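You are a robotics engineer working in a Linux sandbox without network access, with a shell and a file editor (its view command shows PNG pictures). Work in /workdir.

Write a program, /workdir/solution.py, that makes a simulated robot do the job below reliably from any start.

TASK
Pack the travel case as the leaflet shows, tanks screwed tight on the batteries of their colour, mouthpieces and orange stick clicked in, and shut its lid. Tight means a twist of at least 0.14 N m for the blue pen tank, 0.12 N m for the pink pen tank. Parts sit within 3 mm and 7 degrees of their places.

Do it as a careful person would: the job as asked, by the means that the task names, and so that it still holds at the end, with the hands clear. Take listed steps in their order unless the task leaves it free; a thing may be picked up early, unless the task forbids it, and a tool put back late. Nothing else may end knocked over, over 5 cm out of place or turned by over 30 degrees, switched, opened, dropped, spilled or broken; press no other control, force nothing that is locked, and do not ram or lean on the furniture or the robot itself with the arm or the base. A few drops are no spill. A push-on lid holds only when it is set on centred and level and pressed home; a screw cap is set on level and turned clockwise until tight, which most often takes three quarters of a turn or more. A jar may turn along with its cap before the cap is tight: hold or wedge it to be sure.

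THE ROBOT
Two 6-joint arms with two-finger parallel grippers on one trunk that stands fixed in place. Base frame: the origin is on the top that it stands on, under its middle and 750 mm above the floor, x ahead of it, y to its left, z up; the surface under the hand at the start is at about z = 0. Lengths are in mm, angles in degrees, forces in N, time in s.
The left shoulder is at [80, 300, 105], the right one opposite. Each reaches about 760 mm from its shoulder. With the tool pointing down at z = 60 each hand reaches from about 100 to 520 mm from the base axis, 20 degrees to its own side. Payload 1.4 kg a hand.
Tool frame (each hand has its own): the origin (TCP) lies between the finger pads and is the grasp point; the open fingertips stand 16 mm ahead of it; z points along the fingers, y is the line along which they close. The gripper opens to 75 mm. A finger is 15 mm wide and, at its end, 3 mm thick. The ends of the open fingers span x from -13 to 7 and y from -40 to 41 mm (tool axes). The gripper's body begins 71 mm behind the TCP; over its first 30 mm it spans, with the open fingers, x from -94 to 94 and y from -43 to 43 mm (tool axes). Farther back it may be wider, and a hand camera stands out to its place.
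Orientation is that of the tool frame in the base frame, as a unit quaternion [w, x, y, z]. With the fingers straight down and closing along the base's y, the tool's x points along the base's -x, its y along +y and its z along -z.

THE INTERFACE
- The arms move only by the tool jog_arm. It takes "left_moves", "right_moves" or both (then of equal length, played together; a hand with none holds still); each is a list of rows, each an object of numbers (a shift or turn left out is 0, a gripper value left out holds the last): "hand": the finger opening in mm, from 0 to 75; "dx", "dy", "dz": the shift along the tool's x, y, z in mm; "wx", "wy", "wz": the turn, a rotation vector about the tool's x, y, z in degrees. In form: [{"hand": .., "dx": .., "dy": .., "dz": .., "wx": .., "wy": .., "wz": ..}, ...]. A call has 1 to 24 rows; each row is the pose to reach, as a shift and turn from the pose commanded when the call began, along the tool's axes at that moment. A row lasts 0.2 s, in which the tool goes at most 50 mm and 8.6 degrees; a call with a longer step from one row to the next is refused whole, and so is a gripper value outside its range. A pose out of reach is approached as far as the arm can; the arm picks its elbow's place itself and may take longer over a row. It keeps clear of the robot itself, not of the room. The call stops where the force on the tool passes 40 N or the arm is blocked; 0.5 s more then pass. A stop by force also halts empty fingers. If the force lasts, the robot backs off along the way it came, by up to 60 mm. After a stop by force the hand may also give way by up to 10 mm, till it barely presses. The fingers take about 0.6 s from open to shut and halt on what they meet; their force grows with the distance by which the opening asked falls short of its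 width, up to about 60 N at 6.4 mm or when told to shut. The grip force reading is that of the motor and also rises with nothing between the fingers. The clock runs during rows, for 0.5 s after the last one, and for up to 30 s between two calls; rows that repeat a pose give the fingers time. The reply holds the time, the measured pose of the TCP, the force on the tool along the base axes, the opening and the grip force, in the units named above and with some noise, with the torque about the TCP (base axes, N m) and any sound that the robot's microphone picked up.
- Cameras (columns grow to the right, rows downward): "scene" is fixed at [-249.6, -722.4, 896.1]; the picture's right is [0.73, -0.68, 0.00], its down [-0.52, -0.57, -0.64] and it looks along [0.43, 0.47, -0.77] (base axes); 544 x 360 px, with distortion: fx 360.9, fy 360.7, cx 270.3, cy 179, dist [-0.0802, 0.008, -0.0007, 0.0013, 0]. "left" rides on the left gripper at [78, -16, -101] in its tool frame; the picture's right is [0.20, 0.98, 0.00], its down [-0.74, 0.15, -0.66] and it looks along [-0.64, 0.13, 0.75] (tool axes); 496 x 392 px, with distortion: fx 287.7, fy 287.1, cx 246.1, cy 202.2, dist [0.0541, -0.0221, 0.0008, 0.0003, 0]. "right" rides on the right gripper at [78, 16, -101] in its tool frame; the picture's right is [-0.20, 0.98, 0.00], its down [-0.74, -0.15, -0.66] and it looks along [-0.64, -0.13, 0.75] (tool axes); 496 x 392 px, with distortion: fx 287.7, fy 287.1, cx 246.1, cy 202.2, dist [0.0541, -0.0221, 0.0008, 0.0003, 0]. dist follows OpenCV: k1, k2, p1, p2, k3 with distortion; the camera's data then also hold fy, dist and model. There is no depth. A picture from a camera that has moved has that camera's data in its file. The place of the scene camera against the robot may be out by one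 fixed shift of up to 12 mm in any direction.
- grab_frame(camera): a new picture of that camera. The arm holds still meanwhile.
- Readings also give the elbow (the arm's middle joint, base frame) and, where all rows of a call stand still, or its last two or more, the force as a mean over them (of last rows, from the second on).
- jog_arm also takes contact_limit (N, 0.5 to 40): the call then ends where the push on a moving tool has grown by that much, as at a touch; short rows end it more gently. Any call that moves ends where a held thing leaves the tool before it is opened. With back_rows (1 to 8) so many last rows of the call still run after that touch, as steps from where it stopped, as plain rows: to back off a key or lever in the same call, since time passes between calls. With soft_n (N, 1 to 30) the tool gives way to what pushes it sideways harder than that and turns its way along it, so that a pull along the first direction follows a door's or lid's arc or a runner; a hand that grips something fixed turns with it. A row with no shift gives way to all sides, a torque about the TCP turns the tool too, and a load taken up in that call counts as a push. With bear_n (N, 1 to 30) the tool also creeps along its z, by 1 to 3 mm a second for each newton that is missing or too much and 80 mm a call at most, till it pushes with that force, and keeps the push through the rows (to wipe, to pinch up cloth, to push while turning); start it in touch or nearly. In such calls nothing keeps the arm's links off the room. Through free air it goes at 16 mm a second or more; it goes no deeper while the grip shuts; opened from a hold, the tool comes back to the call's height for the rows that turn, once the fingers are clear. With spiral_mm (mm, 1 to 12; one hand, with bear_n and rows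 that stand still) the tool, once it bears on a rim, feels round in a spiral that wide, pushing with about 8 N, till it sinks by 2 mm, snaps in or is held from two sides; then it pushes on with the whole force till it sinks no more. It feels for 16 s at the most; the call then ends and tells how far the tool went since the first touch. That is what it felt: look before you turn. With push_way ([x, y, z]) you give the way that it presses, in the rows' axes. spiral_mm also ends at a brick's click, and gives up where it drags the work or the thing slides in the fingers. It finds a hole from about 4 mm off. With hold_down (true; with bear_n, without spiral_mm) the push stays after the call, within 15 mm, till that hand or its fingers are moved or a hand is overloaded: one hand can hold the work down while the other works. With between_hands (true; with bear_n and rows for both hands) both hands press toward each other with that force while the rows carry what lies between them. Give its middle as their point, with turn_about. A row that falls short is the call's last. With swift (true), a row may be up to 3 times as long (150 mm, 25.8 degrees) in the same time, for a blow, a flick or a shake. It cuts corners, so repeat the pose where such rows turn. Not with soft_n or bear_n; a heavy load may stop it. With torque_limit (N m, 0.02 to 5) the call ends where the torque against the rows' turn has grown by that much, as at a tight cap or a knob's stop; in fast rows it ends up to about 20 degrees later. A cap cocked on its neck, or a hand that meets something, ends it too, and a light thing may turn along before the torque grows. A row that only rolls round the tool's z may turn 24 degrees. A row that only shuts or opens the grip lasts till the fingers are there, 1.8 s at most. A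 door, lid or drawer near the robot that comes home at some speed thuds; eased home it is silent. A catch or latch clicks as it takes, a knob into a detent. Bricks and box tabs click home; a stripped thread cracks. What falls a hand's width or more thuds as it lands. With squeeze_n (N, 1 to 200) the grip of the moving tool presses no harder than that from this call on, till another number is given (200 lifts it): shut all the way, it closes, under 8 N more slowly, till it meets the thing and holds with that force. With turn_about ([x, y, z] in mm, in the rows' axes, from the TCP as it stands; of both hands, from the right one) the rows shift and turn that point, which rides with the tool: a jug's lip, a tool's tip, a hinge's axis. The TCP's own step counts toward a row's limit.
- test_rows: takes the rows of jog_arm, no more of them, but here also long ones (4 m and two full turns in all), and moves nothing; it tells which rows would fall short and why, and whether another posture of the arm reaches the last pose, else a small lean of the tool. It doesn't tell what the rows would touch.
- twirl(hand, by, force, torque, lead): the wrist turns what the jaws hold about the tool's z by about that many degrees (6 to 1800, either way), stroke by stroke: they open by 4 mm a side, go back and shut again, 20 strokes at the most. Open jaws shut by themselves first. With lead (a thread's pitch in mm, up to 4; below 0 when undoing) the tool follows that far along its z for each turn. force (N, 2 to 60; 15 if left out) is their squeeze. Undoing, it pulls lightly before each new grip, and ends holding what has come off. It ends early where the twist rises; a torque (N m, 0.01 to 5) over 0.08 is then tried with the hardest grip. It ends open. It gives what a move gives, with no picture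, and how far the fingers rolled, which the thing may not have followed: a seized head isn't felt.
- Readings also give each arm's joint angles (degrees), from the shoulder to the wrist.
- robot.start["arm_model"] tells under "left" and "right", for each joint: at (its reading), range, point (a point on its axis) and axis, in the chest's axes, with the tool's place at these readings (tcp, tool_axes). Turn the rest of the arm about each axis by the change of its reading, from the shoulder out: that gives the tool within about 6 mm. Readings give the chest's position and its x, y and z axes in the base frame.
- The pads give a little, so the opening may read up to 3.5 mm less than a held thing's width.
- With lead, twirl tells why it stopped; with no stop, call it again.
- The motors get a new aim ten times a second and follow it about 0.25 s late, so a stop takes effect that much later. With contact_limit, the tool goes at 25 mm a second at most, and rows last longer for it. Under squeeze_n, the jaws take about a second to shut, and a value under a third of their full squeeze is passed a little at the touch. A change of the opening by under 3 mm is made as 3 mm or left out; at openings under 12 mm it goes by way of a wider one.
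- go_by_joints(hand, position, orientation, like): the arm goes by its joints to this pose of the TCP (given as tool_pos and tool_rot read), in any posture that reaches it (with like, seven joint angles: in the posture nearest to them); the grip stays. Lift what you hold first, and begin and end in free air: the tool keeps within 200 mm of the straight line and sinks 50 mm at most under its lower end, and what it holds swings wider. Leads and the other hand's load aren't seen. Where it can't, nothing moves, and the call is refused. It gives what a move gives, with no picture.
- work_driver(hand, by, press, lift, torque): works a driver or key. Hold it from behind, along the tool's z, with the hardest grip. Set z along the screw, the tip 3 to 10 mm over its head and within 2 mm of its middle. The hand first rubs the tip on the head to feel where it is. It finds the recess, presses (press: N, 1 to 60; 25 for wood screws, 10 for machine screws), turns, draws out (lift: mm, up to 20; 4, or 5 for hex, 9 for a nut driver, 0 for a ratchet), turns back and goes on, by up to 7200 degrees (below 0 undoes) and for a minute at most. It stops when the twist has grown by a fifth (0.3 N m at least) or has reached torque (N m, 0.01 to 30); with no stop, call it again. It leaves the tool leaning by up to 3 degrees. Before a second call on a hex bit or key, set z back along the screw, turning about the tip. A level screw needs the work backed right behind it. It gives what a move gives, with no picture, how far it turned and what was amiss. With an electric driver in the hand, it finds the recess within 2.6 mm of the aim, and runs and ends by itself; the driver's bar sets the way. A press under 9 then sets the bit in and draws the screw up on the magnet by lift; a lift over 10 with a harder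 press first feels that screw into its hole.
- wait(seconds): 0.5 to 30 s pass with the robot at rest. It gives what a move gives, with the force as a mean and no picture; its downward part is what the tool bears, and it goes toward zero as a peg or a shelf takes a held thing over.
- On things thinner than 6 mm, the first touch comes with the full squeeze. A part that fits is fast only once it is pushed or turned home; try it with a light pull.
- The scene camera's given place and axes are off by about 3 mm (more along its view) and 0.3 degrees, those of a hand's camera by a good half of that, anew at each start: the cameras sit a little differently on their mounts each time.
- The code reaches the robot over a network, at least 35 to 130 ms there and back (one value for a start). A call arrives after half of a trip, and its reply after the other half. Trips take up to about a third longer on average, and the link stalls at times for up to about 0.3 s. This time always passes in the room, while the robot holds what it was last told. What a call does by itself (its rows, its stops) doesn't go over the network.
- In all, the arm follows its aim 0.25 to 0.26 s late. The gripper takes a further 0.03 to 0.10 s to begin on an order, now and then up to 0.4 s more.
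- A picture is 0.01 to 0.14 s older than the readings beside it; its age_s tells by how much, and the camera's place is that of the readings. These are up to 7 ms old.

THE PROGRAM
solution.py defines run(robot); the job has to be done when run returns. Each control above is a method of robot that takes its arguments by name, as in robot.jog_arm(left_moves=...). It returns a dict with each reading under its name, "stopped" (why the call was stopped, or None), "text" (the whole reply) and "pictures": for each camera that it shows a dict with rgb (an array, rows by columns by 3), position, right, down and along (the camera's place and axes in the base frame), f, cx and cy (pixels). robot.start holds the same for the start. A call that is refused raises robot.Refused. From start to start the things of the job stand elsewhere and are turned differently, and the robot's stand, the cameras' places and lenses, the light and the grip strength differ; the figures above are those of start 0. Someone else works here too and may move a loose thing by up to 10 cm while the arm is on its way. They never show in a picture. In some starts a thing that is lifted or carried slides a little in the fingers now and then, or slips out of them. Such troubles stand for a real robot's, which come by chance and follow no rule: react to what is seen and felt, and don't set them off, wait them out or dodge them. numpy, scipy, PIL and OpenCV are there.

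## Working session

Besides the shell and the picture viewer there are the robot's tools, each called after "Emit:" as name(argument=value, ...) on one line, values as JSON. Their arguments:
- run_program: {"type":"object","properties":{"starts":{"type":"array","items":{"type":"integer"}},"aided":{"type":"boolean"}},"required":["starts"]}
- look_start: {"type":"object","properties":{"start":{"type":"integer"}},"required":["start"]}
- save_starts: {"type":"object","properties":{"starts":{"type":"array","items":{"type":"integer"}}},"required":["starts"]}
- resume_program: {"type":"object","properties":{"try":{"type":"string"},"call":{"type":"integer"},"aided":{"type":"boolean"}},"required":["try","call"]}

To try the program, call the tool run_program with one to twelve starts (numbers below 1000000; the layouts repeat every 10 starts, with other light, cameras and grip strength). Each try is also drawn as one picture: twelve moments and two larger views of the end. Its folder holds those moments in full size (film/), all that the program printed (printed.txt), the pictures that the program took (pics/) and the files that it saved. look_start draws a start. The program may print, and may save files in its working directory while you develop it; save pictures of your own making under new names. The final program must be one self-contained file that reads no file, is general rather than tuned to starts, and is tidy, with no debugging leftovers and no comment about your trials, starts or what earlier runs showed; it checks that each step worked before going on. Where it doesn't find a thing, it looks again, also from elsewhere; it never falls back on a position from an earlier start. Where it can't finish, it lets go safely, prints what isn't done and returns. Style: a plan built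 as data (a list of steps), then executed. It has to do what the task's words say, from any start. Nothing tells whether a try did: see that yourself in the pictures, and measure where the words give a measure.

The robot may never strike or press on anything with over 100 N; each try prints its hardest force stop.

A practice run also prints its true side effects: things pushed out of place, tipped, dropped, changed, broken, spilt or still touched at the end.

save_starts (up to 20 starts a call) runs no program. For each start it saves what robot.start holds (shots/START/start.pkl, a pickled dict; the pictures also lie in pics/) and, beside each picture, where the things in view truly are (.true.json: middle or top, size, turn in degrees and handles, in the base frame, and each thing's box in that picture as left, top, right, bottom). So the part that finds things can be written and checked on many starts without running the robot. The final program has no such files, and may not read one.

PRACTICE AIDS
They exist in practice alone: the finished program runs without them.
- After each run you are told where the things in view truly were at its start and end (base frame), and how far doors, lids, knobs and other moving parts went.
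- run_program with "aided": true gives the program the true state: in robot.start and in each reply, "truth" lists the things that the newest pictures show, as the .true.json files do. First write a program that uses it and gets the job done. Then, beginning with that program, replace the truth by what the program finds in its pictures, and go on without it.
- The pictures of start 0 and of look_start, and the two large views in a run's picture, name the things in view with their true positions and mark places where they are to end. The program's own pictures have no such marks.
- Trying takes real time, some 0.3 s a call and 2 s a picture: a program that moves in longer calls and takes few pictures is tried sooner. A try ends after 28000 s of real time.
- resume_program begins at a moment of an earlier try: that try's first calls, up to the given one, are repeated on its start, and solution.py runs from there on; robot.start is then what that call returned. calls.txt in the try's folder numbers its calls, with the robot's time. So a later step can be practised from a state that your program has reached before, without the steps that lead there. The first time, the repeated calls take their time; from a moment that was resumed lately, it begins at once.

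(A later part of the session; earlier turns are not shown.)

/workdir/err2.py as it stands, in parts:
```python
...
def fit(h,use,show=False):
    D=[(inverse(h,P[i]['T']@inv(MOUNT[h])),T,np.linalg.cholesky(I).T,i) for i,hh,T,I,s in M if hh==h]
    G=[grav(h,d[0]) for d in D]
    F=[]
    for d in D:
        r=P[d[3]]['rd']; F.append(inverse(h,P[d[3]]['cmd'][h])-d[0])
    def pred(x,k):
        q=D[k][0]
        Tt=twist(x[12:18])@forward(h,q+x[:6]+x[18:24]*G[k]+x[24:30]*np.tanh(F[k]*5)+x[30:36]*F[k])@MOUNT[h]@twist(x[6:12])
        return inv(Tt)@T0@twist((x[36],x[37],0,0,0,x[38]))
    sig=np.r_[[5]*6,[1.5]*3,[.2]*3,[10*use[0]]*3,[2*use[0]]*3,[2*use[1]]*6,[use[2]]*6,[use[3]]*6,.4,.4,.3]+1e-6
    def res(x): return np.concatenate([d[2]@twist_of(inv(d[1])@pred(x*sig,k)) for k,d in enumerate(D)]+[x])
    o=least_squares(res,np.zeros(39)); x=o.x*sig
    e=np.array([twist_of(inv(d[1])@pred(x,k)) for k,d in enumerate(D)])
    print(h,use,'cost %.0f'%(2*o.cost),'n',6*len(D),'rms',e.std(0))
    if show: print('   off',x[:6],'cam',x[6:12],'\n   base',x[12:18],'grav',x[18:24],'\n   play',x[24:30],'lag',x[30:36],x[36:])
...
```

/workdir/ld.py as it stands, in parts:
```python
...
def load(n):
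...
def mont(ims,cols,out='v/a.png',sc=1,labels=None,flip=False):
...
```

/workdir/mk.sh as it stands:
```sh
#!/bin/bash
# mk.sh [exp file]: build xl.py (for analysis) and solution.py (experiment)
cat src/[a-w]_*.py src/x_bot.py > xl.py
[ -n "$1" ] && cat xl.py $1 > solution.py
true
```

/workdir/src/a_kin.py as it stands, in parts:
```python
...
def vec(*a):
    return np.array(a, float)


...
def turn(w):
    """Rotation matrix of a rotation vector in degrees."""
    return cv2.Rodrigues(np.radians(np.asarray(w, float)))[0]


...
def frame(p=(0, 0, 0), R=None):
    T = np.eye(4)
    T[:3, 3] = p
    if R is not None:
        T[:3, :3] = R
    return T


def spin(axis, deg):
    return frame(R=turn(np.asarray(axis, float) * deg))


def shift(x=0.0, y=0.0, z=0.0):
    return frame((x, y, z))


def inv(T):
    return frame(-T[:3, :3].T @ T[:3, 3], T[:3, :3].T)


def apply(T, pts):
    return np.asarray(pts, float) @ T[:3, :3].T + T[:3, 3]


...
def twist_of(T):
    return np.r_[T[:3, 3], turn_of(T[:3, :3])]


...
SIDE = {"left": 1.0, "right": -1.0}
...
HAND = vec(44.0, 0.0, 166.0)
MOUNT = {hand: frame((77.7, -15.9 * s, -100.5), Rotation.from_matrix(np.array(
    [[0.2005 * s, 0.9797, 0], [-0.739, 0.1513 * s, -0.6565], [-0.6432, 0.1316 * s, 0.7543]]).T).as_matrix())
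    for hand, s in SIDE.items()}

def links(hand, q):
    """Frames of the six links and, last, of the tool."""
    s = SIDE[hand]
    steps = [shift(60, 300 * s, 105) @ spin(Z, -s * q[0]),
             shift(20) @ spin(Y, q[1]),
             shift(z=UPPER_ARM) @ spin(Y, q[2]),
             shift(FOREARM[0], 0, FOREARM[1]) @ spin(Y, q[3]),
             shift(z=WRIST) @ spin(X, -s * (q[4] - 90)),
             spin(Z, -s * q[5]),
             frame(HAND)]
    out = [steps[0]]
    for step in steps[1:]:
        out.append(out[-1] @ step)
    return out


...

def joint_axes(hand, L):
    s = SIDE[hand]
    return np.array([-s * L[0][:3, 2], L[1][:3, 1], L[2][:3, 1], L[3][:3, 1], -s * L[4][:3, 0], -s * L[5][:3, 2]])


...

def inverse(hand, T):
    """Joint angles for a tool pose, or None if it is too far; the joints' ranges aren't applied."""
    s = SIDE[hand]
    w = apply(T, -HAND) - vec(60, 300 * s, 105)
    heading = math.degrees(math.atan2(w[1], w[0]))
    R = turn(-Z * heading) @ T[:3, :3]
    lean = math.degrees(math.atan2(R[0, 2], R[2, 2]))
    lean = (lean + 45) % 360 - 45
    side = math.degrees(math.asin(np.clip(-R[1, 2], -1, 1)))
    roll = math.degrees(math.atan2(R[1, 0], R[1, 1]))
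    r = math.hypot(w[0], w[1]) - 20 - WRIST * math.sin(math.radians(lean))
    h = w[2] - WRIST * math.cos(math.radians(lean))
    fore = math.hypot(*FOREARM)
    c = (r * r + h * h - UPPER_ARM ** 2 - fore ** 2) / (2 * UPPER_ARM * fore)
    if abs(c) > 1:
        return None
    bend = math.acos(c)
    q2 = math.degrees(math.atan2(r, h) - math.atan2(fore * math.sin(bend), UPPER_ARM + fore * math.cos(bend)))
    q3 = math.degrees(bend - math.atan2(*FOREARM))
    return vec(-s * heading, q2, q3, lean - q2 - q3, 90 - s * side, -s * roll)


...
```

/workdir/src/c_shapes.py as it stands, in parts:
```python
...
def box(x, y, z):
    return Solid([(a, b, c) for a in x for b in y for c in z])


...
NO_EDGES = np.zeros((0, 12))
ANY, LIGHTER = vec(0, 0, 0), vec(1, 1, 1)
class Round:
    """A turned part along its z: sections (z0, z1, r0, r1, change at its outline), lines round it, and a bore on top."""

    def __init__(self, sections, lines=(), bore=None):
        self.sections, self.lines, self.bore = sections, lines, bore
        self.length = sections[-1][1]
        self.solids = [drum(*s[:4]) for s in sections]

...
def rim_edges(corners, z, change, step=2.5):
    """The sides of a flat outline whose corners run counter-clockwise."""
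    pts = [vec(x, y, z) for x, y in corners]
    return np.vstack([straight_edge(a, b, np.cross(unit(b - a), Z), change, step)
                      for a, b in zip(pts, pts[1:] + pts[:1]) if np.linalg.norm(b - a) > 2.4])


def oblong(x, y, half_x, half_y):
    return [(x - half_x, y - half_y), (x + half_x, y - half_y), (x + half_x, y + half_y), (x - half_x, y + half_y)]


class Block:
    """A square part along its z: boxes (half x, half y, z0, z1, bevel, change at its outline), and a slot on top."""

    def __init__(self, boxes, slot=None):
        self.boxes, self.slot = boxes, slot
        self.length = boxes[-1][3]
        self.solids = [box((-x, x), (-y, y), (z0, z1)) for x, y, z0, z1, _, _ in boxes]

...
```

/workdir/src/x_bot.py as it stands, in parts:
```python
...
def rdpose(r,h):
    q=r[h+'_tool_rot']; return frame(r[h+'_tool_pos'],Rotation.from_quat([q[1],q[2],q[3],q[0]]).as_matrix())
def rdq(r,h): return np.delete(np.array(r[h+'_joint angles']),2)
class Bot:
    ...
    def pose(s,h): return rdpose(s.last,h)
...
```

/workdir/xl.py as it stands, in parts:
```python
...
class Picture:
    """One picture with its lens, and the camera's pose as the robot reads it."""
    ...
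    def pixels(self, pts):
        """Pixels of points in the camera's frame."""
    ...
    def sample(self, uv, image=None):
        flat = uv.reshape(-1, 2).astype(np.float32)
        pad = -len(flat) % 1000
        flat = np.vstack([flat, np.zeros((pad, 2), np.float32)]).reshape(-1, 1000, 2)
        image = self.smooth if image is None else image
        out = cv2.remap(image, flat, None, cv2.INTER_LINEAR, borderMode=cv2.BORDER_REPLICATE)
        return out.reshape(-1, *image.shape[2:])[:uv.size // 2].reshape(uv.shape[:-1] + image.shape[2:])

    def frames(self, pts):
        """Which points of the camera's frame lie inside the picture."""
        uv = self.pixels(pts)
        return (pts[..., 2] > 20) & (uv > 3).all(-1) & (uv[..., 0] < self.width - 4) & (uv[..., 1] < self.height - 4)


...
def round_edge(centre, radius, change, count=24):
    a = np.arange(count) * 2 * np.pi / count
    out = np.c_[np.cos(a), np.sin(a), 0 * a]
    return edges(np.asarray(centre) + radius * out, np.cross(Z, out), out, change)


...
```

View /workdir/v/a.png

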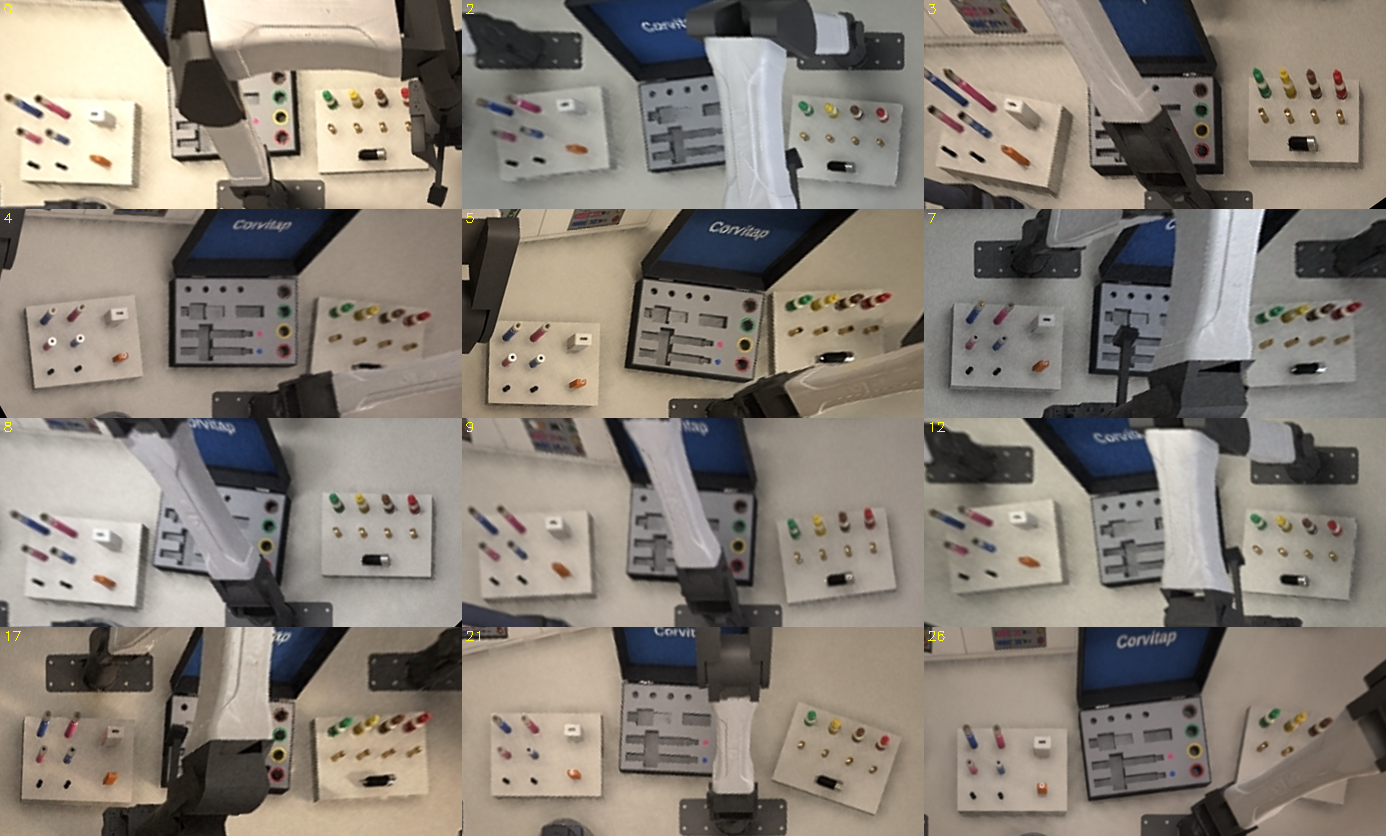

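```bash
cd /workdir && cat > t.py <<'E'
from ld import *
for run in (6,9):
    st,log,P=load(run)
    for h in SIDE:
        m=np.array([twist_of(rdpose(p['rd'],h).__class__(4) if 0 else inv(rdpose(p['rd'],h))@p['T']@inv(MOUNT[h])) for p in P if p['hand']==h])
        print(run,h,m.mean(0),m.std(0),'start',twist_of(inv(rdpose(st,h))@Picture(st['pictures'][h]).pose@inv(MOUNT[h])))
E
python3 t.py; python3 err2.py | grep -A3 "(0, 1, 0, 0)\|(1, 1, 1, 1)"; cat fing2.py | tail -22
```

```text
6 left [ 0.44  0.35  0.07 -0.05  0.05 -0.15] [0.48 0.34 0.31 0.05 0.1  0.05] start [-0.1   0.82 -0.08 -0.19 -0.1  -0.22]
6 right [-0.19  0.22 -0.58 -0.05 -0.05  0.1 ] [0.47 0.31 0.21 0.09 0.09 0.07] start [-0.36  0.49 -0.36 -0.1  -0.01  0.11]
9 left [ 0.41  0.22  0.14 -0.06  0.09 -0.18] [0.18 0.29 0.21 0.06 0.06 0.05] start [-0.1   0.82 -0.08 -0.19 -0.1  -0.22]
9 right [-0.01  0.4  -0.57 -0.08  0.04  0.13] [0.21 0.23 0.15 0.04 0.05 0.04] start [-0.36  0.49 -0.36 -0.1  -0.01  0.11]
left (0, 1, 0, 0) cost 3326 n 60 rms [0.56 0.79 0.38 0.22 0.2  0.11]
   off [-2.33  0.45 -0.79  3.99 -0.9  -3.2 ] cam [ 0.16 -0.28 -2.36  0.29  0.36  0.31] 
   base [ 0.  0. -0. -0. -0. -0.] grav [-0.    0.04  0.15  0.41 -0.03 -0.  ] 
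   play [-0.  0.  0. -0.  0. -0.] lag [-0. -0. -0.  0. -0. -0.] [-2.98 -1.36  1.32]
--
left (1, 1, 1, 1) cost 456 n 60 rms [0.22 0.36 0.24 0.12 0.07 0.06]
   off [-2.47 -1.85 -2.49  6.3  -1.28 -2.56] cam [ 0.65  1.24 -4.61 -0.13  0.01 -0.01] 
   base [ 11.03  -1.87 -17.48   0.62  -0.64  -1.96] grav [0.   0.12 0.36 0.08 1.34 0.  ] 
   play [-0.16  0.06  0.06 -0.04  0.12  0.12] lag [-0.23  0.02  0.15  0.16 -0.7  -0.67] [-0.   -0.02  0.07]
--
right (0, 1, 0, 0) cost 8984 n 156 rms [0.38 0.48 0.32 0.17 0.19 0.17]
   off [ 0.21 -1.   -0.44 -1.75  0.13  0.33] cam [-0.94  1.95  0.09 -0.22 -0.01  0.04] 
   base [ 0. -0. -0.  0. -0.  0.] grav [ 0.    0.13  0.25  0.56  0.06 -0.  ] 
   play [ 0. -0. -0. -0. -0. -0.] lag [ 0.  0.  0.  0. -0. -0.] [-1.69  3.32  0.75]
--
right (1, 1, 1, 1) cost 3546 n 156 rms [0.29 0.29 0.31 0.09 0.09 0.16]
   off [-0.18  0.62 -1.44 -1.26  0.17  0.33] cam [-1.37 -1.31  3.75 -0.22  0.06  0.12] 
   base [-2.13  1.58  0.94  0.18 -1.36 -0.41] grav [ 0.    0.07  0.29  0.69  1.88 -0.  ] 
   play [-0.2  -0.21 -0.16 -0.19 -0.17 -0.46] lag [0.52 0.66 0.43 0.38 0.32 1.66] [0.   0.   0.01]
    E=model(F0,w,MOUNT[k[1]][:3,3]); best=(-1,None)
    for dx in np.arange(-6,6.1,1.5):
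      for dy in np.arange(-6,6.1,1.5):
        for dz in (-6,-3,0,3,6):
            e=moved(inv(MOUNT[k[1]]@shift(dx,dy,dz)),E); uv,nr=edge_normals(pic,e); s,sl,c=edge_response(pic,uv,nr,e[:,9:],1.5); sc=np.clip(c.max(1),0,.3).sum()
            if sc>best[0]: best=(sc,(dx,dy,dz))
    m[keys.index(k),:3]=best[1]
sig=vec(1.5,1.5,2.5,.2,.2,.2)
for it,reach in enumerate((7,6,5,4,4,3,3,2,2,2,2,2)):
    H=np.zeros((n+m.size,)*2); g=np.zeros(len(H)); ms=[]
    for k,pic,w in V:
        j=keys.index(k); M=MOUNT[k[1]]; eye=M[:3,3]; T=inv(M@twist(m[j])); E=model(dict(zip(fk,x)),w,eye)
        t,nr,wt=find_edges(pic,moved(T,E),reach); uv=pic.pixels(apply(T,E[:,:3])); wt=wt*pic.sees(apply(T,E[:,:3]))
        J=np.array([np.sum((pic.pixels(apply(T,model(dict(zip(fk,x+.01*e)),w,eye)[:,:3]))-uv)*nr,1)/.01 for e in np.eye(n)]+[np.sum((pic.pixels(apply(inv(M@twist(m[j]+.01*e)),E[:,:3]))-uv)*nr,1)/.01 for e in np.eye(6)]).T
        r=np.sum((t-uv)*nr,1); wt=wt/(1+(r/(.3*reach))**2)**2/.25; idx=np.r_[np.arange(n),n+6*j+np.arange(6)]
        H[np.ix_(idx,idx)]+=J.T@(J*wt[:,None]); g[idx]+=J.T@(wt*r); ms.append(r[wt>.8])
    pr=np.r_[np.full(n-1,1/9.),1e4,np.tile(1/sig**2,len(keys))]; H+=np.diag(pr); g-=pr*np.r_[x-x0,m.ravel()]
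    d=np.linalg.solve(H,g); x+=d[:n]; m+=d[n:].reshape(m.shape)
print(np.concatenate(ms).std(),{k:round(float(v),2) for k,v in zip(fk,x)})
for h in SIDE:
    a=m[[k[1]==h for k in keys]]; print(h,a.mean(0),a.std(0),m[keys.index(('1',h))])
print(np.array([len(a) for a in ms]))
```

```bash
cd /workdir && cat > t.py <<'E'
from ld import *
np.set_printoptions(precision=3)
for h in SIDE:
    A=[]
    for s in range(30):
        st=pickle.load(open(f'shots/{s}/start.pkl','rb')); A.append(inv(rdpose(st,h))@Picture(st['pictures'][h]).pose)
    B=[inv(rdpose(p['rd'],h))@p['T'] for run in (6,7,9) for p in load(run)[2] if p['hand']==h]
    for M in (A,B):
        M=np.array(M); print(h,len(M),M[:,:3,3].mean(0),M[:,:3,3].std(0),Rotation.from_matrix(M[:,:3,:3]).mean().as_euler('ZYZ',degrees=True))
st,log,P=load(7)
for e in log[4:10]:
    if e[0]!='grab_frame': print(e[0],e[2]['right_tool_pos'],e[2]['right_tool_rot'])
    else: print(e[2]['pictures']['right']['position'],e[2]['pictures']['right']['along'],[k for k in e[2] if k!='pictures'])
E
python3 t.py
```

```text
left 30 [  77.604  -16.014 -100.219] [0.39  0.388 0.203] [168.267  41.042 -89.97 ]
left 40 [  77.958  -15.914 -100.48 ] [0.299 0.324 0.209] [168.196  40.978 -89.903]
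right 30 [  77.682   16.179 -101.038] [0.41  0.431 0.137] [-168.298   41.035  -90.009]
right 83 [  77.522   16.228 -101.046] [0.31  0.249 0.195] [-168.399   41.067  -89.902]
jog_arm [226.1, -190.7, 90.4] [0.001, -0.255, 0.967, -0.001]
wait [226.0, -190.8, 90.5] [0.001, -0.255, 0.967, -0.001]
wait [226.0, -190.8, 90.4] [0.001, -0.255, 0.967, -0.001]
wait [226.0, -190.8, 90.4] [0.001, -0.255, 0.967, -0.001]
wait [225.9, -190.8, 90.4] [0.001, -0.255, 0.967, -0.001]
[ 150.3 -214.5  191.4] [ 0.628  0.201 -0.752] ['stopped', 'text', 'taken', 'truth']
```

```bash
cd /workdir && sed -e "s/inverse(h,P\[i\]\['T'\]@inv(MOUNT\[h\]))/inverse(h,rdpose(P[i]['rd'],h))/" err2.py > t.py && python3 t.py | grep rms; python3 err2.py | grep rms; cat > t.py <<'E'
from ld import *
for run in (7,):
  for p in load(run)[2]:
    h=p['hand']; print(twist_of(inv(rdpose(p['rd'],h))@p['T']@inv(MOUNT[h])), rdq(p['rd'],h)-inverse(h,rdpose(p['rd'],h)))
E
python3 t.py | head -12
```

```text
left (0, 0, 0, 0) cost 4577 n 60 rms [0.45 0.81 0.5  0.18 0.14 0.11]
left (1, 0, 0, 0) cost 3514 n 60 rms [0.43 0.7  0.49 0.32 0.14 0.1 ]
left (0, 1, 0, 0) cost 3488 n 60 rms [0.68 0.71 0.54 0.18 0.21 0.12]
left (1, 1, 0, 0) cost 3100 n 60 rms [0.52 0.66 0.44 0.17 0.07 0.11]
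left (0, 1, 1, 0) cost 1190 n 60 rms [0.48 0.41 0.41 0.09 0.25 0.06]
left (1, 1, 1, 1) cost 501 n 60 rms [0.26 0.32 0.29 0.12 0.08 0.08]
right (0, 0, 0, 0) cost 15553 n 156 rms [0.41 0.62 0.59 0.18 0.26 0.18]
right (1, 0, 0, 0) cost 10552 n 156 rms [0.39 0.56 0.38 0.21 0.23 0.17]
right (0, 1, 0, 0) cost 9348 n 156 rms [0.36 0.51 0.33 0.17 0.19 0.16]
right (1, 1, 0, 0) cost 7512 n 156 rms [0.36 0.47 0.31 0.13 0.11 0.17]
right (0, 1, 1, 0) cost 6612 n 156 rms [0.3  0.44 0.32 0.16 0.19 0.16]
right (1, 1, 1, 1) cost 3561 n 156 rms [0.23 0.32 0.27 0.1  0.09 0.16]
left (0, 0, 0, 0) cost 3714 n 60 rms [0.44 0.81 0.31 0.16 0.18 0.11]
left (1, 0, 0, 0) cost 3422 n 60 rms [0.46 0.76 0.33 0.21 0.16 0.1 ]
left (0, 1, 0, 0) cost 3326 n 60 rms [0.56 0.79 0.38 0.22 0.2  0.11]
left (1, 1, 0, 0) cost 3010 n 60 rms [0.44 0.75 0.33 0.27 0.13 0.12]
left (0, 1, 1, 0) cost 903 n 60 rms [0.27 0.44 0.19 0.09 0.19 0.06]
left (1, 1, 1, 1) cost 456 n 60 rms [0.22 0.36 0.24 0.12 0.07 0.06]
right (0, 0, 0, 0) cost 14346 n 156 rms [0.4  0.6  0.48 0.2  0.22 0.17]
right (1, 0, 0, 0) cost 9086 n 156 rms [0.38 0.55 0.31 0.19 0.21 0.16]
right (0, 1, 0, 0) cost 8984 n 156 rms [0.38 0.48 0.32 0.17 0.19 0.17]
right (1, 1, 0, 0) cost 6637 n 156 rms [0.37 0.44 0.29 0.12 0.12 0.17]
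right (0, 1, 1, 0) cost 7155 n 156 rms [0.34 0.42 0.32 0.17 0.18 0.17]
right (1, 1, 1, 1) cost 3546 n 156 rms [0.29 0.29 0.31 0.09 0.09 0.16]
[-0.55  0.37 -0.8  -0.04 -0.12  0.16] [-0.06  0.03 -0.05 -0.    0.06 -0.02]
[-0.55  0.45 -0.53 -0.06 -0.09  0.16] [ 0.02 -0.02 -0.04  0.01 -0.01  0.06]
[-0.57  0.35 -0.64 -0.04 -0.03  0.11] [ 0.07  0.06 -0.17  0.12  0.05 -0.  ]
[-0.37  0.37 -0.8  -0.09 -0.01  0.09] [-0.03  0.05 -0.15  0.16 -0.07  0.03]
[-0.5   0.3  -0.65 -0.02 -0.03  0.11] [ 0.01  0.05 -0.11  0.14  0.05  0.05]
[-0.62  0.45 -0.99  0.01 -0.06  0.08] [ 0.06  0.06 -0.08  0.18  0.08  0.  ]
[-0.38  0.1  -0.46  0.01 -0.13  0.1 ] [ 0.02 -0.01  0.02 -0.    0.08  0.02]
[-0.3   0.44 -0.77 -0.12 -0.15  0.05] [ 0.05 -0.12 -0.02  0.02 -0.07 -0.09]
[-0.67  0.23 -0.87 -0.11 -0.16  0.14] [-0.05  0.   -0.06  0.03 -0.02 -0.02]
[-0.52  0.34 -0.51 -0.01 -0.1   0.14] [ 0.06  0.03 -0.02  0.06  0.    0.05]
[-0.59  0.43 -0.54 -0.04 -0.03  0.1 ] [ 0.05  0.1  -0.16  0.1  -0.02  0.08]
[-0.58  0.55 -0.39 -0.07 -0.07  0.11] [-0.01  0.11 -0.07  0.02  0.05 -0.03]
```

```bash
cd /workdir && python3 - <<'E'
import json,glob
seen=set()
for f in glob.glob('shots/*/pics/*.true.json'):
    for t in json.load(open(f))['things']:
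        if any(k in t['name'] for k in('lid','leaflet','shirt','towel','holder')):
            lay=int(f.split('/')[1])%10
            if (lay,t['name']) not in seen: seen.add((lay,t['name'])); print(lay,{k:v for k,v in t.items() if k!='box'})
E
cat > t.py <<'E'
from ld import *
ims=[pickle.load(open(f'shots/{s}/start.pkl','rb'))['pictures']['scene']['rgb'] for s in (2,7,3,26)]
mont(ims,2,sc=1.25)
E
python3 t.py
```

```text
7 {'name': 'pen parts holder', 'centre': [230.0, -346.0, 10.0], 'size': [200.0, 150.0, 20.0], 'yaw': 88.0, 'tilt': 0, 'foot_top_z': [0.0, 20.0]}
1 {'name': 'travel case lid', 'centre': [352.0, -214.0, 88.0], 'moves': 'turns', 'axis': [0.04, 1.0, 0.0], 'pivot': [297.0, -212.0, 22.0], 'now': 112.0, 'shut_open': [0.0, 112.0]}
1 {'name': 'blue staff t-shirt', 'centre': [234.0, 350.0, 41.0], 'corners': [[110.0, 425.0, 2.0], [187.0, 227.0, 5.0], [308.0, 271.0, 56.0], [302.0, 469.0, 16.0]], 'top_z': 120.0, 'own_corners': [[232.0, 481.0, 4.0], [257.0, 331.0, 2.0], [127.0, 446.0, 1.0], [298.0, 434.0, 1.0]], 'lies_open': 0.13, 'neck': [208.0, 220.0, 7.0]}
1 {'name': 'green towel', 'centre': [513.0, -532.0, 22.0], 'corners': [[467.0, -432.0, 1.0], [531.0, -682.0, 1.0], [633.0, -566.0, 1.0], [531.0, -416.0, 1.0]], 'top_z': 76.0, 'own_corners': [[531.0, -416.0, 1.0], [486.0, -510.0, 1.0], [531.0, -682.0, 1.0], [633.0, -566.0, 1.0]], 'lies_open': 0.22}
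1 {'name': 'travel case leaflet', 'centre': [485.0, 68.0, 133.0], 'size': [420.0, 193.0, 265.0], 'yaw': -78.0, 'tilt': 0, 'foot_top_z': [0.0, 265.0]}
9 {'name': 'travel case lid', 'centre': [348.0, -247.0, 88.0], 'moves': 'turns', 'axis': [0.06, 1.0, 0.0], 'pivot': [293.0, -244.0, 22.0], 'now': 112.0, 'shut_open': [0.0, 112.0]}
2 {'name': 'refill holder', 'centre': [229.0, 292.0, 7.0], 'size': [200.0, 150.0, 14.0], 'yaw': 85.0, 'tilt': 0, 'foot_top_z': [0.0, 14.0]}
4 {'name': 'blue staff t-shirt', 'centre': [234.0, 350.0, 41.0], 'corners': [[110.0, 425.0, 2.0], [187.0, 227.0, 5.0], [314.0, 280.0, 73.0], [302.0, 469.0, 16.0]], 'top_z': 120.0, 'own_corners': [[232.0, 481.0, 4.0], [257.0, 331.0, 2.0], [127.0, 446.0, 1.0], [298.0, 434.0, 1.0]], 'lies_open': 0.13, 'neck': [208.0, 220.0, 7.0]}
9 {'name': 'blue staff t-shirt', 'centre': [234.0, 350.0, 41.0], 'corners': [[111.0, 425.0, 3.0], [187.0, 227.0, 5.0], [314.0, 278.0, 73.0], [302.0, 469.0, 16.0]], 'top_z': 121.0, 'own_corners': [[232.0, 481.0, 4.0], [257.0, 331.0, 2.0], [127.0, 446.0, 1.0], [298.0, 434.0, 1.0]], 'lies_open': 0.13, 'neck': [208.0, 220.0, 7.0]}
9 {'name': 'travel case leaflet', 'centre': [465.0, 88.0, 133.0], 'size': [420.0, 193.0, 265.0], 'yaw': -97.0, 'tilt': 0, 'foot_top_z': [0.0, 265.0]}
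9 {'name': 'green towel', 'centre': [513.0, -532.0, 22.0], 'corners': [[467.0, -432.0, 1.0], [531.0, -682.0, 1.0], [633.0, -566.0, 1.0], [531.0, -416.0, 1.0]], 'top_z': 76.0, 'own_corners': [[531.0, -416.0, 1.0], [486.0, -510.0, 1.0], [531.0, -682.0, 1.0], [633.0, -566.0, 1.0]], 'lies_open': 0.22}
6 {'name': 'blue staff t-shirt', 'centre': [234.0, 350.0, 41.0], 'corners': [[110.0, 425.0, 2.0], [187.0, 227.0, 5.0], [314.0, 280.0, 73.0], [302.0, 469.0, 16.0]], 'top_z': 121.0, 'own_corners': [[232.0, 481.0, 4.0], [257.0, 331.0, 2.0], [127.0, 446.0, 1.0], [298.0, 434.0, 1.0]], 'lies_open': 0.13, 'neck': [208.0, 220.0, 7.0]}
8 {'name': 'travel case lid', 'centre': [351.0, -219.0, 88.0], 'moves': 'turns', 'axis': [0.12, 0.99, 0.0], 'pivot': [297.0, -213.0, 22.0], 'now': 112.0, 'shut_open': [0.0, 112.0]}
8 {'name': 'travel case leaflet', 'centre': [498.0, 154.0, 133.0], 'size': [420.0, 193.0, 265.0], 'yaw': -95.0, 'tilt': 0, 'foot_top_z': [0.0, 265.0]}
```

View /workdir/v/a.png

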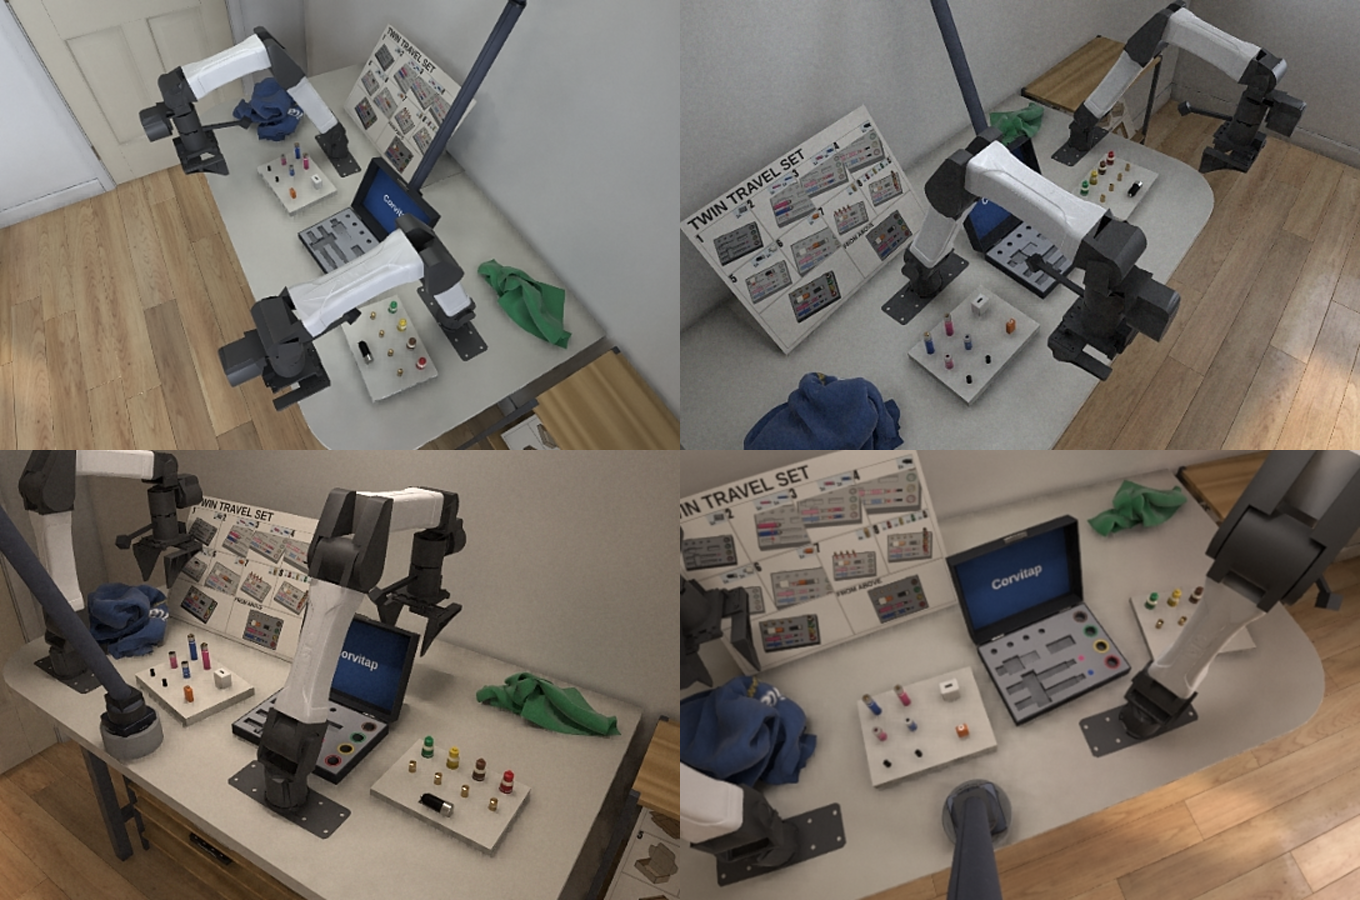

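```bash
cd /workdir && python3 - <<'E'
import re
s=open('src/a_kin.py').read()
s=s.replace('''def spin(axis, deg):
    return frame(R=turn(np.asarray(axis, float) * deg))
''','''def spin(axis, deg):
    """Turn about X, Y or Z; one for each angle, if there are many."""
    k, a = int(np.argmax(axis)), np.radians(deg)
    i, j = (k + 1) % 3, (k + 2) % 3
    T = np.zeros(np.shape(a) + (4, 4))
    T[..., k, k] = T[..., 3, 3] = 1
    T[..., i, i] = T[..., j, j] = np.cos(a)
    T[..., j, i], T[..., i, j] = np.sin(a), -np.sin(a)
    return T
''')
s=s.replace('''    return np.asarray(pts, float) @ T[:3, :3].T + T[:3, 3]
''','''    pts = np.asarray(pts, float)
    return pts @ np.swapaxes(T[..., :3, :3], -1, -2) + (T[..., None, :3, 3] if T.ndim > 2 else T[:3, 3])
''')
a=s.index('MOUNT = {'); b=s.index('def links')
s=s[:a]+'''MOUNT = {hand: shift(77.7, -16.1 * s, -100.7) @ spin(Z, 168.3 * s) @ spin(Y, 41.03) @ spin(Z, -90) for hand, s in SIDE.items()}
LINK_WEIGHTS = ((1, 13, (0, 0, 132)), (2, 10, (-50, 0, 120)), (3, 4.5, (-20, 0, 60)), (4, 4, (0, 0, 10)), (5, 7, (0, 0, 70)))


'''+s[b:]
s=s.replace('''    s = SIDE[hand]
    steps = [''','''    s, q = SIDE[hand], np.transpose(q)
    steps = [''')
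a=s.index('def joint_axes'); b=s.index('def inverse')
s=s[:a]+'''def weight_torques(hand, q):
    """What the arm's own weight asks of each joint, roughly, in N m."""
    s, L = SIDE[hand], links(hand, q)
    axes = [-s * L[0][..., :3, 2], L[1][..., :3, 1], L[2][..., :3, 1], L[3][..., :3, 1], -s * L[4][..., :3, 0], -s * L[5][..., :3, 2]]
    torques = np.zeros(np.shape(q))
    for k, weight, centre in LINK_WEIGHTS:
        at = (L[k] @ np.r_[centre, 1])[..., :3]
        for j in range(1, k + 1):
            arm = at - L[j][..., :3, 3]
            torques[..., j] += weight * (axes[j][..., 1] * arm[..., 0] - axes[j][..., 0] * arm[..., 1]) / 1000
    return torques


'''+s[b:]
open('src/a_kin.py','w').write(s)
E
cat > src/d_things.py <<'E'


# ---------------------------------------------------------------- the things of the job

# How each colour lies against white, as the logarithm of red, green and blue.
TINT = {"blue": vec(-1.5, -1.15, -0.45), "pink": vec(-0.45, -1.35, -0.85), "orange": vec(-0.2, -0.85, -1.4),
        "green": vec(-1.4, -0.55, -0.95), "yellow": vec(-0.25, -0.35, -1.3), "brown": vec(-0.9, -1.3, -1.5),
        "red": vec(-0.4, -1.5, -1.45), "brass": vec(-0.45, -0.65, -1.1), "black": vec(-1.9, -1.9, -1.9),
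        "lining": vec(-2.1, -1.4, -0.7), "foam": vec(-0.42, -0.38, -0.27), "white": vec(0, 0, 0)}
# How the colour changes from a part to what lies behind it.
AWAY = {"blue": vec(1, .8, .3), "pink": vec(.2, 1, .6), "orange": vec(-.1, .6, 1), "green": vec(1, .2, .6),
        "yellow": vec(-.2, 0, 1), "brown": vec(.6, .9, 1), "red": vec(0, 1, 1), "brass": vec(-.3, .1, 1)}

FOAM_TOP = 22.0
RINGS = {"brown": 54, "green": 18, "yellow": -18, "red": -54}
RING_X = 88
COIL_HOLES = [(x, 58) for x in (-88, -56, -24, 8)]
PEN_SLOTS = {"pink": -23, "blue": -55}
LID_OPEN, LID_DEPTH = 112.0, 34.0


def on_axis(colour, *heights):
    return [(z * Z, colour) for z in heights]


def battery(colour):
    return Round([(0, 58, 7, 7, AWAY[colour]), (58, 70, 7, 7, ANY), (70, 74, 3, 3, AWAY["brass"])],
                 on_axis(colour, 28, 46), lines=[(58, 7, AWAY[colour])])


def tank(colour):
    return Round([(0, 8, 7, 7, ANY), (8, 35, 7, 7, AWAY[colour]), (35, 45, 7, 7, ANY)],
                 on_axis(colour, 22), lines=[(35, 7, AWAY[colour])], bore=3.1)


def refill(colour):
    return Round([(0, 19, 9.5, 9.5, AWAY[colour]), (19, 29, 9.5, 9.5, None), (29, 40, 7, 7, AWAY[colour]),
                  (40, 46, 3.5, 3.5, AWAY[colour])], on_axis(colour, 12, 38))


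MOUTHPIECE = Round([(0, 6, 3, 3, LIGHTER), (6, 13, 4.5, 3.5, LIGHTER), (13, 20, 3.5, 4.1, LIGHTER)], on_axis("black", 13))
COIL = Round([(0, 26, 5.5, 5.5, AWAY["brass"])], on_axis("brass", 18))
CAR_PLUG = Round([(0, 3, 2.5, 2.5, None), (3, 10, 6, 10, LIGHTER), (10, 37, 10, 10, LIGHTER), (37, 50, 10.5, 10.5, ANY)],
                 on_axis("black", 12, 30), lines=[(37, 10.3, LIGHTER)])
WALL_PLUG = Block([(7.5, 3, 0, 16, 0, None), (15, 11, 16, 46, 2, ANY)], [], slot=(6, 2.5))
STICK = Block([(6, 2.3, 0, 8, 0, ANY), (9, 5, 8, 38, 1, AWAY["orange"])], on_axis("orange", 16, 30))


class Holder:
    half = (100, 75)

    def __init__(self, top):
        self.top, self.spots = top, []
        self.solids = [box((-100, 100), (-75, 75), (0, top))]
        self.rim = rim_edges(oblong(0, 0, *self.half), top, ANY, 6)

    def outline(self, eye):
        return self.rim[np.sum((eye - self.rim[:, :3]) * self.rim[:, 6:9], 1) > 40]


class Case:
    half = (112.5, 80)

    def __init__(self):
        self.top = FOAM_TOP
        self.solids = [box((-112.5, 112.5), (-80, 80), (0, FOAM_TOP))]
        self.marks = np.vstack(
            [round_edge((RING_X, y, FOAM_TOP), 13.5, AWAY[c] - 0.3, 32) for c, y in RINGS.items()]
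            + [round_edge((43, y, FOAM_TOP), 5, AWAY[c] - 0.3, 14) for c, y in PEN_SLOTS.items()]
            + [round_edge((x, y, FOAM_TOP), 6.05, LIGHTER, 20) for x, y in COIL_HOLES]
            + [rim_edges(oblong(0, 0, 109.3, 76.9), FOAM_TOP, -LIGHTER, 4.5)])
        plug = [(-101, 9), (-84.6, 9), (-84.6, 15.5), (-53.3, 15.5), (-53.3, 9.75), (-21.4, 9.75)]
        pens = [(-68, -73), (-42, -73)]
        for y in sorted(PEN_SLOTS.values()):
            side = [(-42, 7.53), (16.5, 7.53), (16.5, 5.3), (30.7, 5.3)]
            pens += [(x, y - w) for x, w in side] + [(x, y + w) for x, w in side[::-1]]
        pens += [(-42, -5), (-68, -5)]
        for y in sorted(PEN_SLOTS.values())[::-1]:
            pens += [(-68, y + 7.53), (-101, y + 7.53), (-101, y - 7.53), (-68, y - 7.53)]
        pockets = oblong(25, 18, 26, 11), [(x, 18 - w) for x, w in plug] + [(x, 18 + w) for x, w in plug[::-1]], pens
        self.rims = np.vstack([rim_edges(p, FOAM_TOP, LIGHTER) for p in pockets])
        self.spots = ([(vec(RING_X, y + side, FOAM_TOP), c) for c, y in RINGS.items() for side in (-11.5, 11.5)]
                      + [(vec(x, y, FOAM_TOP), "foam") for x in (-95, -40, 25, 62) for y in (-70, -39, 0, 41, 68)]
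                      + [(vec(x, y, 12), "black") for x in (-113, 113) for y in (-60, 0, 60)]
                      + [(vec(x, y, 12), "black") for x in (-80, 0, 80) for y in (-81, 84)])

    def outline(self, eye):
        sight = eye - self.rims[:, :3]
        facing = np.sum(sight * self.rims[:, 6:9], 1) < -0.15 * np.linalg.norm(sight, axis=1)
        return np.vstack([self.marks, self.rims[facing]])


class Lid:
    """In its own frame the hinge is the x axis, and the shut lid lies toward -y."""
    solids = [box((-112.5, 112.5), (-160, 0), (0, LID_DEPTH))]
    spots = [(vec(x, y, LID_DEPTH - 4), "lining") for x in (-75, 0, 75) for y in (-40, -125)]

    @staticmethod
    def hinged(angle):
        return shift(0, 80, FOAM_TOP) @ spin(X, -angle)

    @staticmethod
    def outline(eye):
        return NO_EDGES


class Thing:
    """A shape, and where it is: on the table (no parent), on another thing, or in a hand (the hand's name)."""

    def __init__(self, name, shape, parent=None, local=None):
        self.name, self.shape, self.parent, self.local = name, shape, parent, local


def catalogue():
    case, stand, tray = Thing("case", Case()), Thing("pen parts holder", Holder(20)), Thing("refill holder", Holder(14))
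    things = [case, stand, tray, Thing("lid", Lid, case, Lid.hinged(LID_OPEN)),
              Thing("blue battery", battery("blue"), stand, shift(-70, 45, 4)),
              Thing("pink battery", battery("pink"), stand, shift(-20, 45, 4)),
              Thing("pink tank", tank("pink"), stand, shift(-70, -2, 8)),
              Thing("blue tank", tank("blue"), stand, shift(-20, -2, 8)),
              Thing("blue mouthpiece", MOUTHPIECE, stand, shift(-70, -50, 14)),
              Thing("pink mouthpiece", MOUTHPIECE, stand, shift(-20, -50, 14)),
              Thing("wall plug", WALL_PLUG, stand, shift(55, 35, 4)),
              Thing("stick", STICK, stand, shift(55, -40, 10)),
              Thing("car plug", CAR_PLUG, tray, shift(-25, -50, 21) @ spin(Y, 90))]
    for i, (x, colour) in enumerate(zip((-69, -23, 23, 69), ("green", "yellow", "brown", "red"))):
        things += [Thing(f"{colour} refill", refill(colour), tray, shift(x, 48, 4)),
                   Thing(f"coil {i + 1}", COIL, tray, shift(x, -1, 5))]
    return {thing.name: thing for thing in things}
E
python3 - <<'E'
s=open('/workdir/src/c_shapes.py').read()
s=s.replace('''    def __init__(self, sections, lines=(), bore=None):
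        self.sections, self.lines, self.bore = sections, lines, bore''','''    def __init__(self, sections, spots, lines=(), bore=None):
        self.sections, self.spots, self.lines, self.bore = sections, spots, lines, bore''')
s=s.replace('''    def __init__(self, boxes, slot=None):
        self.boxes, self.slot = boxes, slot''','''    def __init__(self, boxes, spots, slot=None):
        self.boxes, self.spots, self.slot = boxes, spots, slot''')
open('/workdir/src/c_shapes.py','w').write(s)
E
./mk.sh && cat > col1.py <<'E'
from ld import *
TR=pickle.load(open('truth.pkl','rb')); C=catalogue(); acc={}
def B(x): return shift(x[0],x[1])@spin(Z,x[2])
NM={'case':'case','pen parts holder':'stand','refill holder':'tray'}
def tints(rgb):
    L=np.log(cv2.GaussianBlur(rgb,(0,0),.6)+10); small=cv2.resize(L,None,fx=1/8,fy=1/8,interpolation=cv2.INTER_AREA)
    g=small.mean(2); cast=np.median((small-g[...,None])[g>np.percentile(g,70)],0)
    white=cv2.GaussianBlur(cv2.dilate(g,np.ones((13,13),np.uint8)),(0,0),4)
    return L-cast-cv2.resize(white,rgb.shape[1::-1])[...,None]
def add(tag,pic,F,cam,body,T):
    for t in C.values():
        if t is body or t.parent is body:
            for p,c in t.shape.spots:
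                P=apply(inv(cam)@T@(np.eye(4) if t is body else t.local),p[None])
                if pic.frames(P)[0] and (tag=='scene' or pic.pixels(P)[0,1]<150): acc.setdefault((c,tag,body.name[:4]),[]).append(pic.sample(pic.pixels(P),F)[0])
for kk,p,T,s in pickle.load(open('hold_v.pkl','rb')):
    if s>.6: pic=Picture(p); add('hand',pic,tints(pic.rgb),np.eye(4),C['pen parts holder' if kk=='pen' else 'refill holder'],T)
P=load(6)[2]
for i,h,T,I,s in pickle.load(open('case_f.pkl','rb')):
    pic=Picture(P[i]); add('hand',pic,tints(pic.rgb),np.eye(4),C['case'],T)
for s in range(30):
    pic=Picture(pickle.load(open(f'shots/{s}/start.pkl','rb'))['pictures']['scene']); F=tints(pic.rgb)
    import json; tr=json.load(open(f'shots/{s}/pics/000_scene.true.json'))['things']
    d=[(np.array(t['box'][:2])+t['box'][2:])/2-.5-pic.pixels(apply(inv(pic.pose),t['centre'])) for t in tr if 'refill' in t['name'] or 'batt' in t['name']]
    pic.c=pic.c+np.median(d,0)
    for n,k in NM.items(): add('scene',pic,F,pic.pose,C[n],B(TR[s%10][k]))
for k in sorted(acc):
    a=np.array(acc[k]); m=a.mean(1); c=a-m[:,None]; print(k,len(a),'dark',np.percentile(m,[15,50,85]),'chroma',np.median(c,0),np.percentile(np.linalg.norm(c,axis=1),[15,50,85]))
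E
python3 col1.py
```

```text
Traceback (most recent call last):
  File "/workdir/col1.py", line 24, in <module>
    d=[(np.array(t['box'][:2])+t['box'][2:])/2-.5-pic.pixels(apply(inv(pic.pose),t['centre'])) for t in tr if 'refill' in t['name'] or 'batt' in t['name']]
                 ~^^^^^^^
KeyError: 'box'
```

```bash
cd /workdir && sed -i "s/for t in tr if 'refill' in t\['name'\] or 'batt' in t\['name'\]\]/for t in tr if 'box' in t and (t['name'].endswith('refill') or 'batt' in t['name'])]/" col1.py && python3 col1.py
```

```text
('black', 'hand', 'case') 127 dark [-1.56 -0.93 -0.2 ] chroma [-0.01 -0.01  0.02] [0.01 0.05 0.09]
('black', 'hand', 'pen ') 32 dark [-2.35 -2.17 -1.77] chroma [ 0.01 -0.01  0.01] [0.01 0.03 0.04]
('black', 'hand', 'refi') 18 dark [-2.29 -2.08 -1.84] chroma [-0.02 -0.02  0.03] [0.02 0.04 0.06]
('black', 'scene', 'case') 360 dark [-1.72 -0.97 -0.3 ] chroma [-0.02 -0.01  0.03] [0.02 0.05 0.08]
('black', 'scene', 'pen ') 60 dark [-1.66 -1.22 -0.93] chroma [ 0.05  0.01 -0.06] [0.02 0.08 0.12]
('black', 'scene', 'refi') 60 dark [-2.16 -1.98 -1.76] chroma [ 0.01 -0.   -0.01] [0.02 0.03 0.08]
('blue', 'hand', 'pen ') 34 dark [-1.29 -1.05 -0.61] chroma [-0.16 -0.06  0.22] [0.06 0.28 0.44]
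('blue', 'scene', 'pen ') 90 dark [-1.06 -0.78 -0.53] chroma [-0.16 -0.06  0.23] [0.13 0.3  0.48]
('brass', 'hand', 'refi') 30 dark [-0.93 -0.46 -0.29] chroma [ 0.24  0.08 -0.32] [0.26 0.41 0.49]
('brass', 'scene', 'refi') 120 dark [-0.72 -0.37 -0.18] chroma [ 0.12  0.03 -0.15] [0.12 0.2  0.28]
('brown', 'hand', 'case') 12 dark [-0.65 -0.61 -0.55] chroma [ 0.19 -0.05 -0.14] [0.21 0.24 0.27]
('brown', 'hand', 'refi') 7 dark [-1.42 -1.32 -1.2 ] chroma [ 0.2  -0.02 -0.19] [0.25 0.28 0.31]
('brown', 'scene', 'case') 60 dark [-0.95 -0.77 -0.4 ] chroma [ 0.02 -0.02  0.01] [0.03 0.04 0.06]
('brown', 'scene', 'refi') 60 dark [-1.19 -0.99 -0.52] chroma [ 0.17 -0.01 -0.16] [0.1  0.23 0.36]
('foam', 'hand', 'case') 334 dark [-0.54 -0.21 -0.03] chroma [-0.04 -0.01  0.05] [0.02 0.06 0.08]
('foam', 'scene', 'case') 600 dark [-0.55 -0.3  -0.16] chroma [-0.04 -0.01  0.05] [0.02 0.06 0.09]
('green', 'hand', 'case') 16 dark [-0.73 -0.51 -0.48] chroma [-0.35  0.3   0.05] [0.42 0.47 0.5 ]
('green', 'hand', 'refi') 14 dark [-1.26 -1.03 -0.26] chroma [-0.26  0.28 -0.  ] [0.08 0.38 0.67]
('green', 'scene', 'case') 60 dark [-0.88 -0.65 -0.37] chroma [-0.12  0.08  0.04] [0.1  0.15 0.2 ]
('green', 'scene', 'refi') 60 dark [-1.05 -0.86 -0.51] chroma [-0.15  0.19 -0.02] [0.1  0.25 0.48]
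('lining', 'hand', 'case') 10 dark [-0.89 -0.59 -0.47] chroma [-0.42 -0.05  0.46] [0.6  0.63 0.63]
('lining', 'scene', 'case') 180 dark [-1.58 -1.24 -0.25] chroma [-0.33 -0.04  0.38] [0.04 0.5  0.62]
('orange', 'hand', 'pen ') 17 dark [-1.14 -0.68 -0.15] chroma [ 0.46 -0.01 -0.44] [0.06 0.64 0.84]
('orange', 'scene', 'pen ') 60 dark [-0.95 -0.7  -0.53] chroma [ 0.43 -0.01 -0.42] [0.42 0.6  0.71]
('pink', 'hand', 'pen ') 22 dark [-1.08 -0.88 -0.69] chroma [ 0.23 -0.19 -0.03] [0.07 0.3  0.46]
('pink', 'scene', 'pen ') 90 dark [-0.81 -0.63 -0.45] chroma [ 0.24 -0.22 -0.02] [0.19 0.33 0.46]
('red', 'hand', 'case') 22 dark [-1.17 -0.72 -0.65] chroma [ 0.55 -0.32 -0.22] [0.59 0.67 0.76]
('red', 'hand', 'refi') 2 dark [-1.33 -1.29 -1.24] chroma [ 0.53 -0.27 -0.25] [0.65 0.65 0.65]
('red', 'scene', 'case') 60 dark [-1.07 -0.68 -0.33] chroma [ 0.13 -0.1  -0.03] [0.05 0.16 0.25]
('red', 'scene', 'refi') 60 dark [-1.19 -0.89 -0.4 ] chroma [ 0.31 -0.12 -0.18] [0.14 0.38 0.74]
('yellow', 'hand', 'case') 20 dark [-0.4  -0.2  -0.09] chroma [ 0.3  0.2 -0.5] [0.5  0.61 0.71]
('yellow', 'hand', 'refi') 15 dark [-0.66 -0.47 -0.24] chroma [ 0.33  0.2  -0.54] [0.28 0.66 0.79]
('yellow', 'scene', 'case') 60 dark [-0.7  -0.43 -0.17] chroma [ 0.07  0.05 -0.12] [0.08 0.14 0.24]
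('yellow', 'scene', 'refi') 60 dark [-0.79 -0.51 -0.3 ] chroma [ 0.25  0.14 -0.39] [0.26 0.48 0.68]
```

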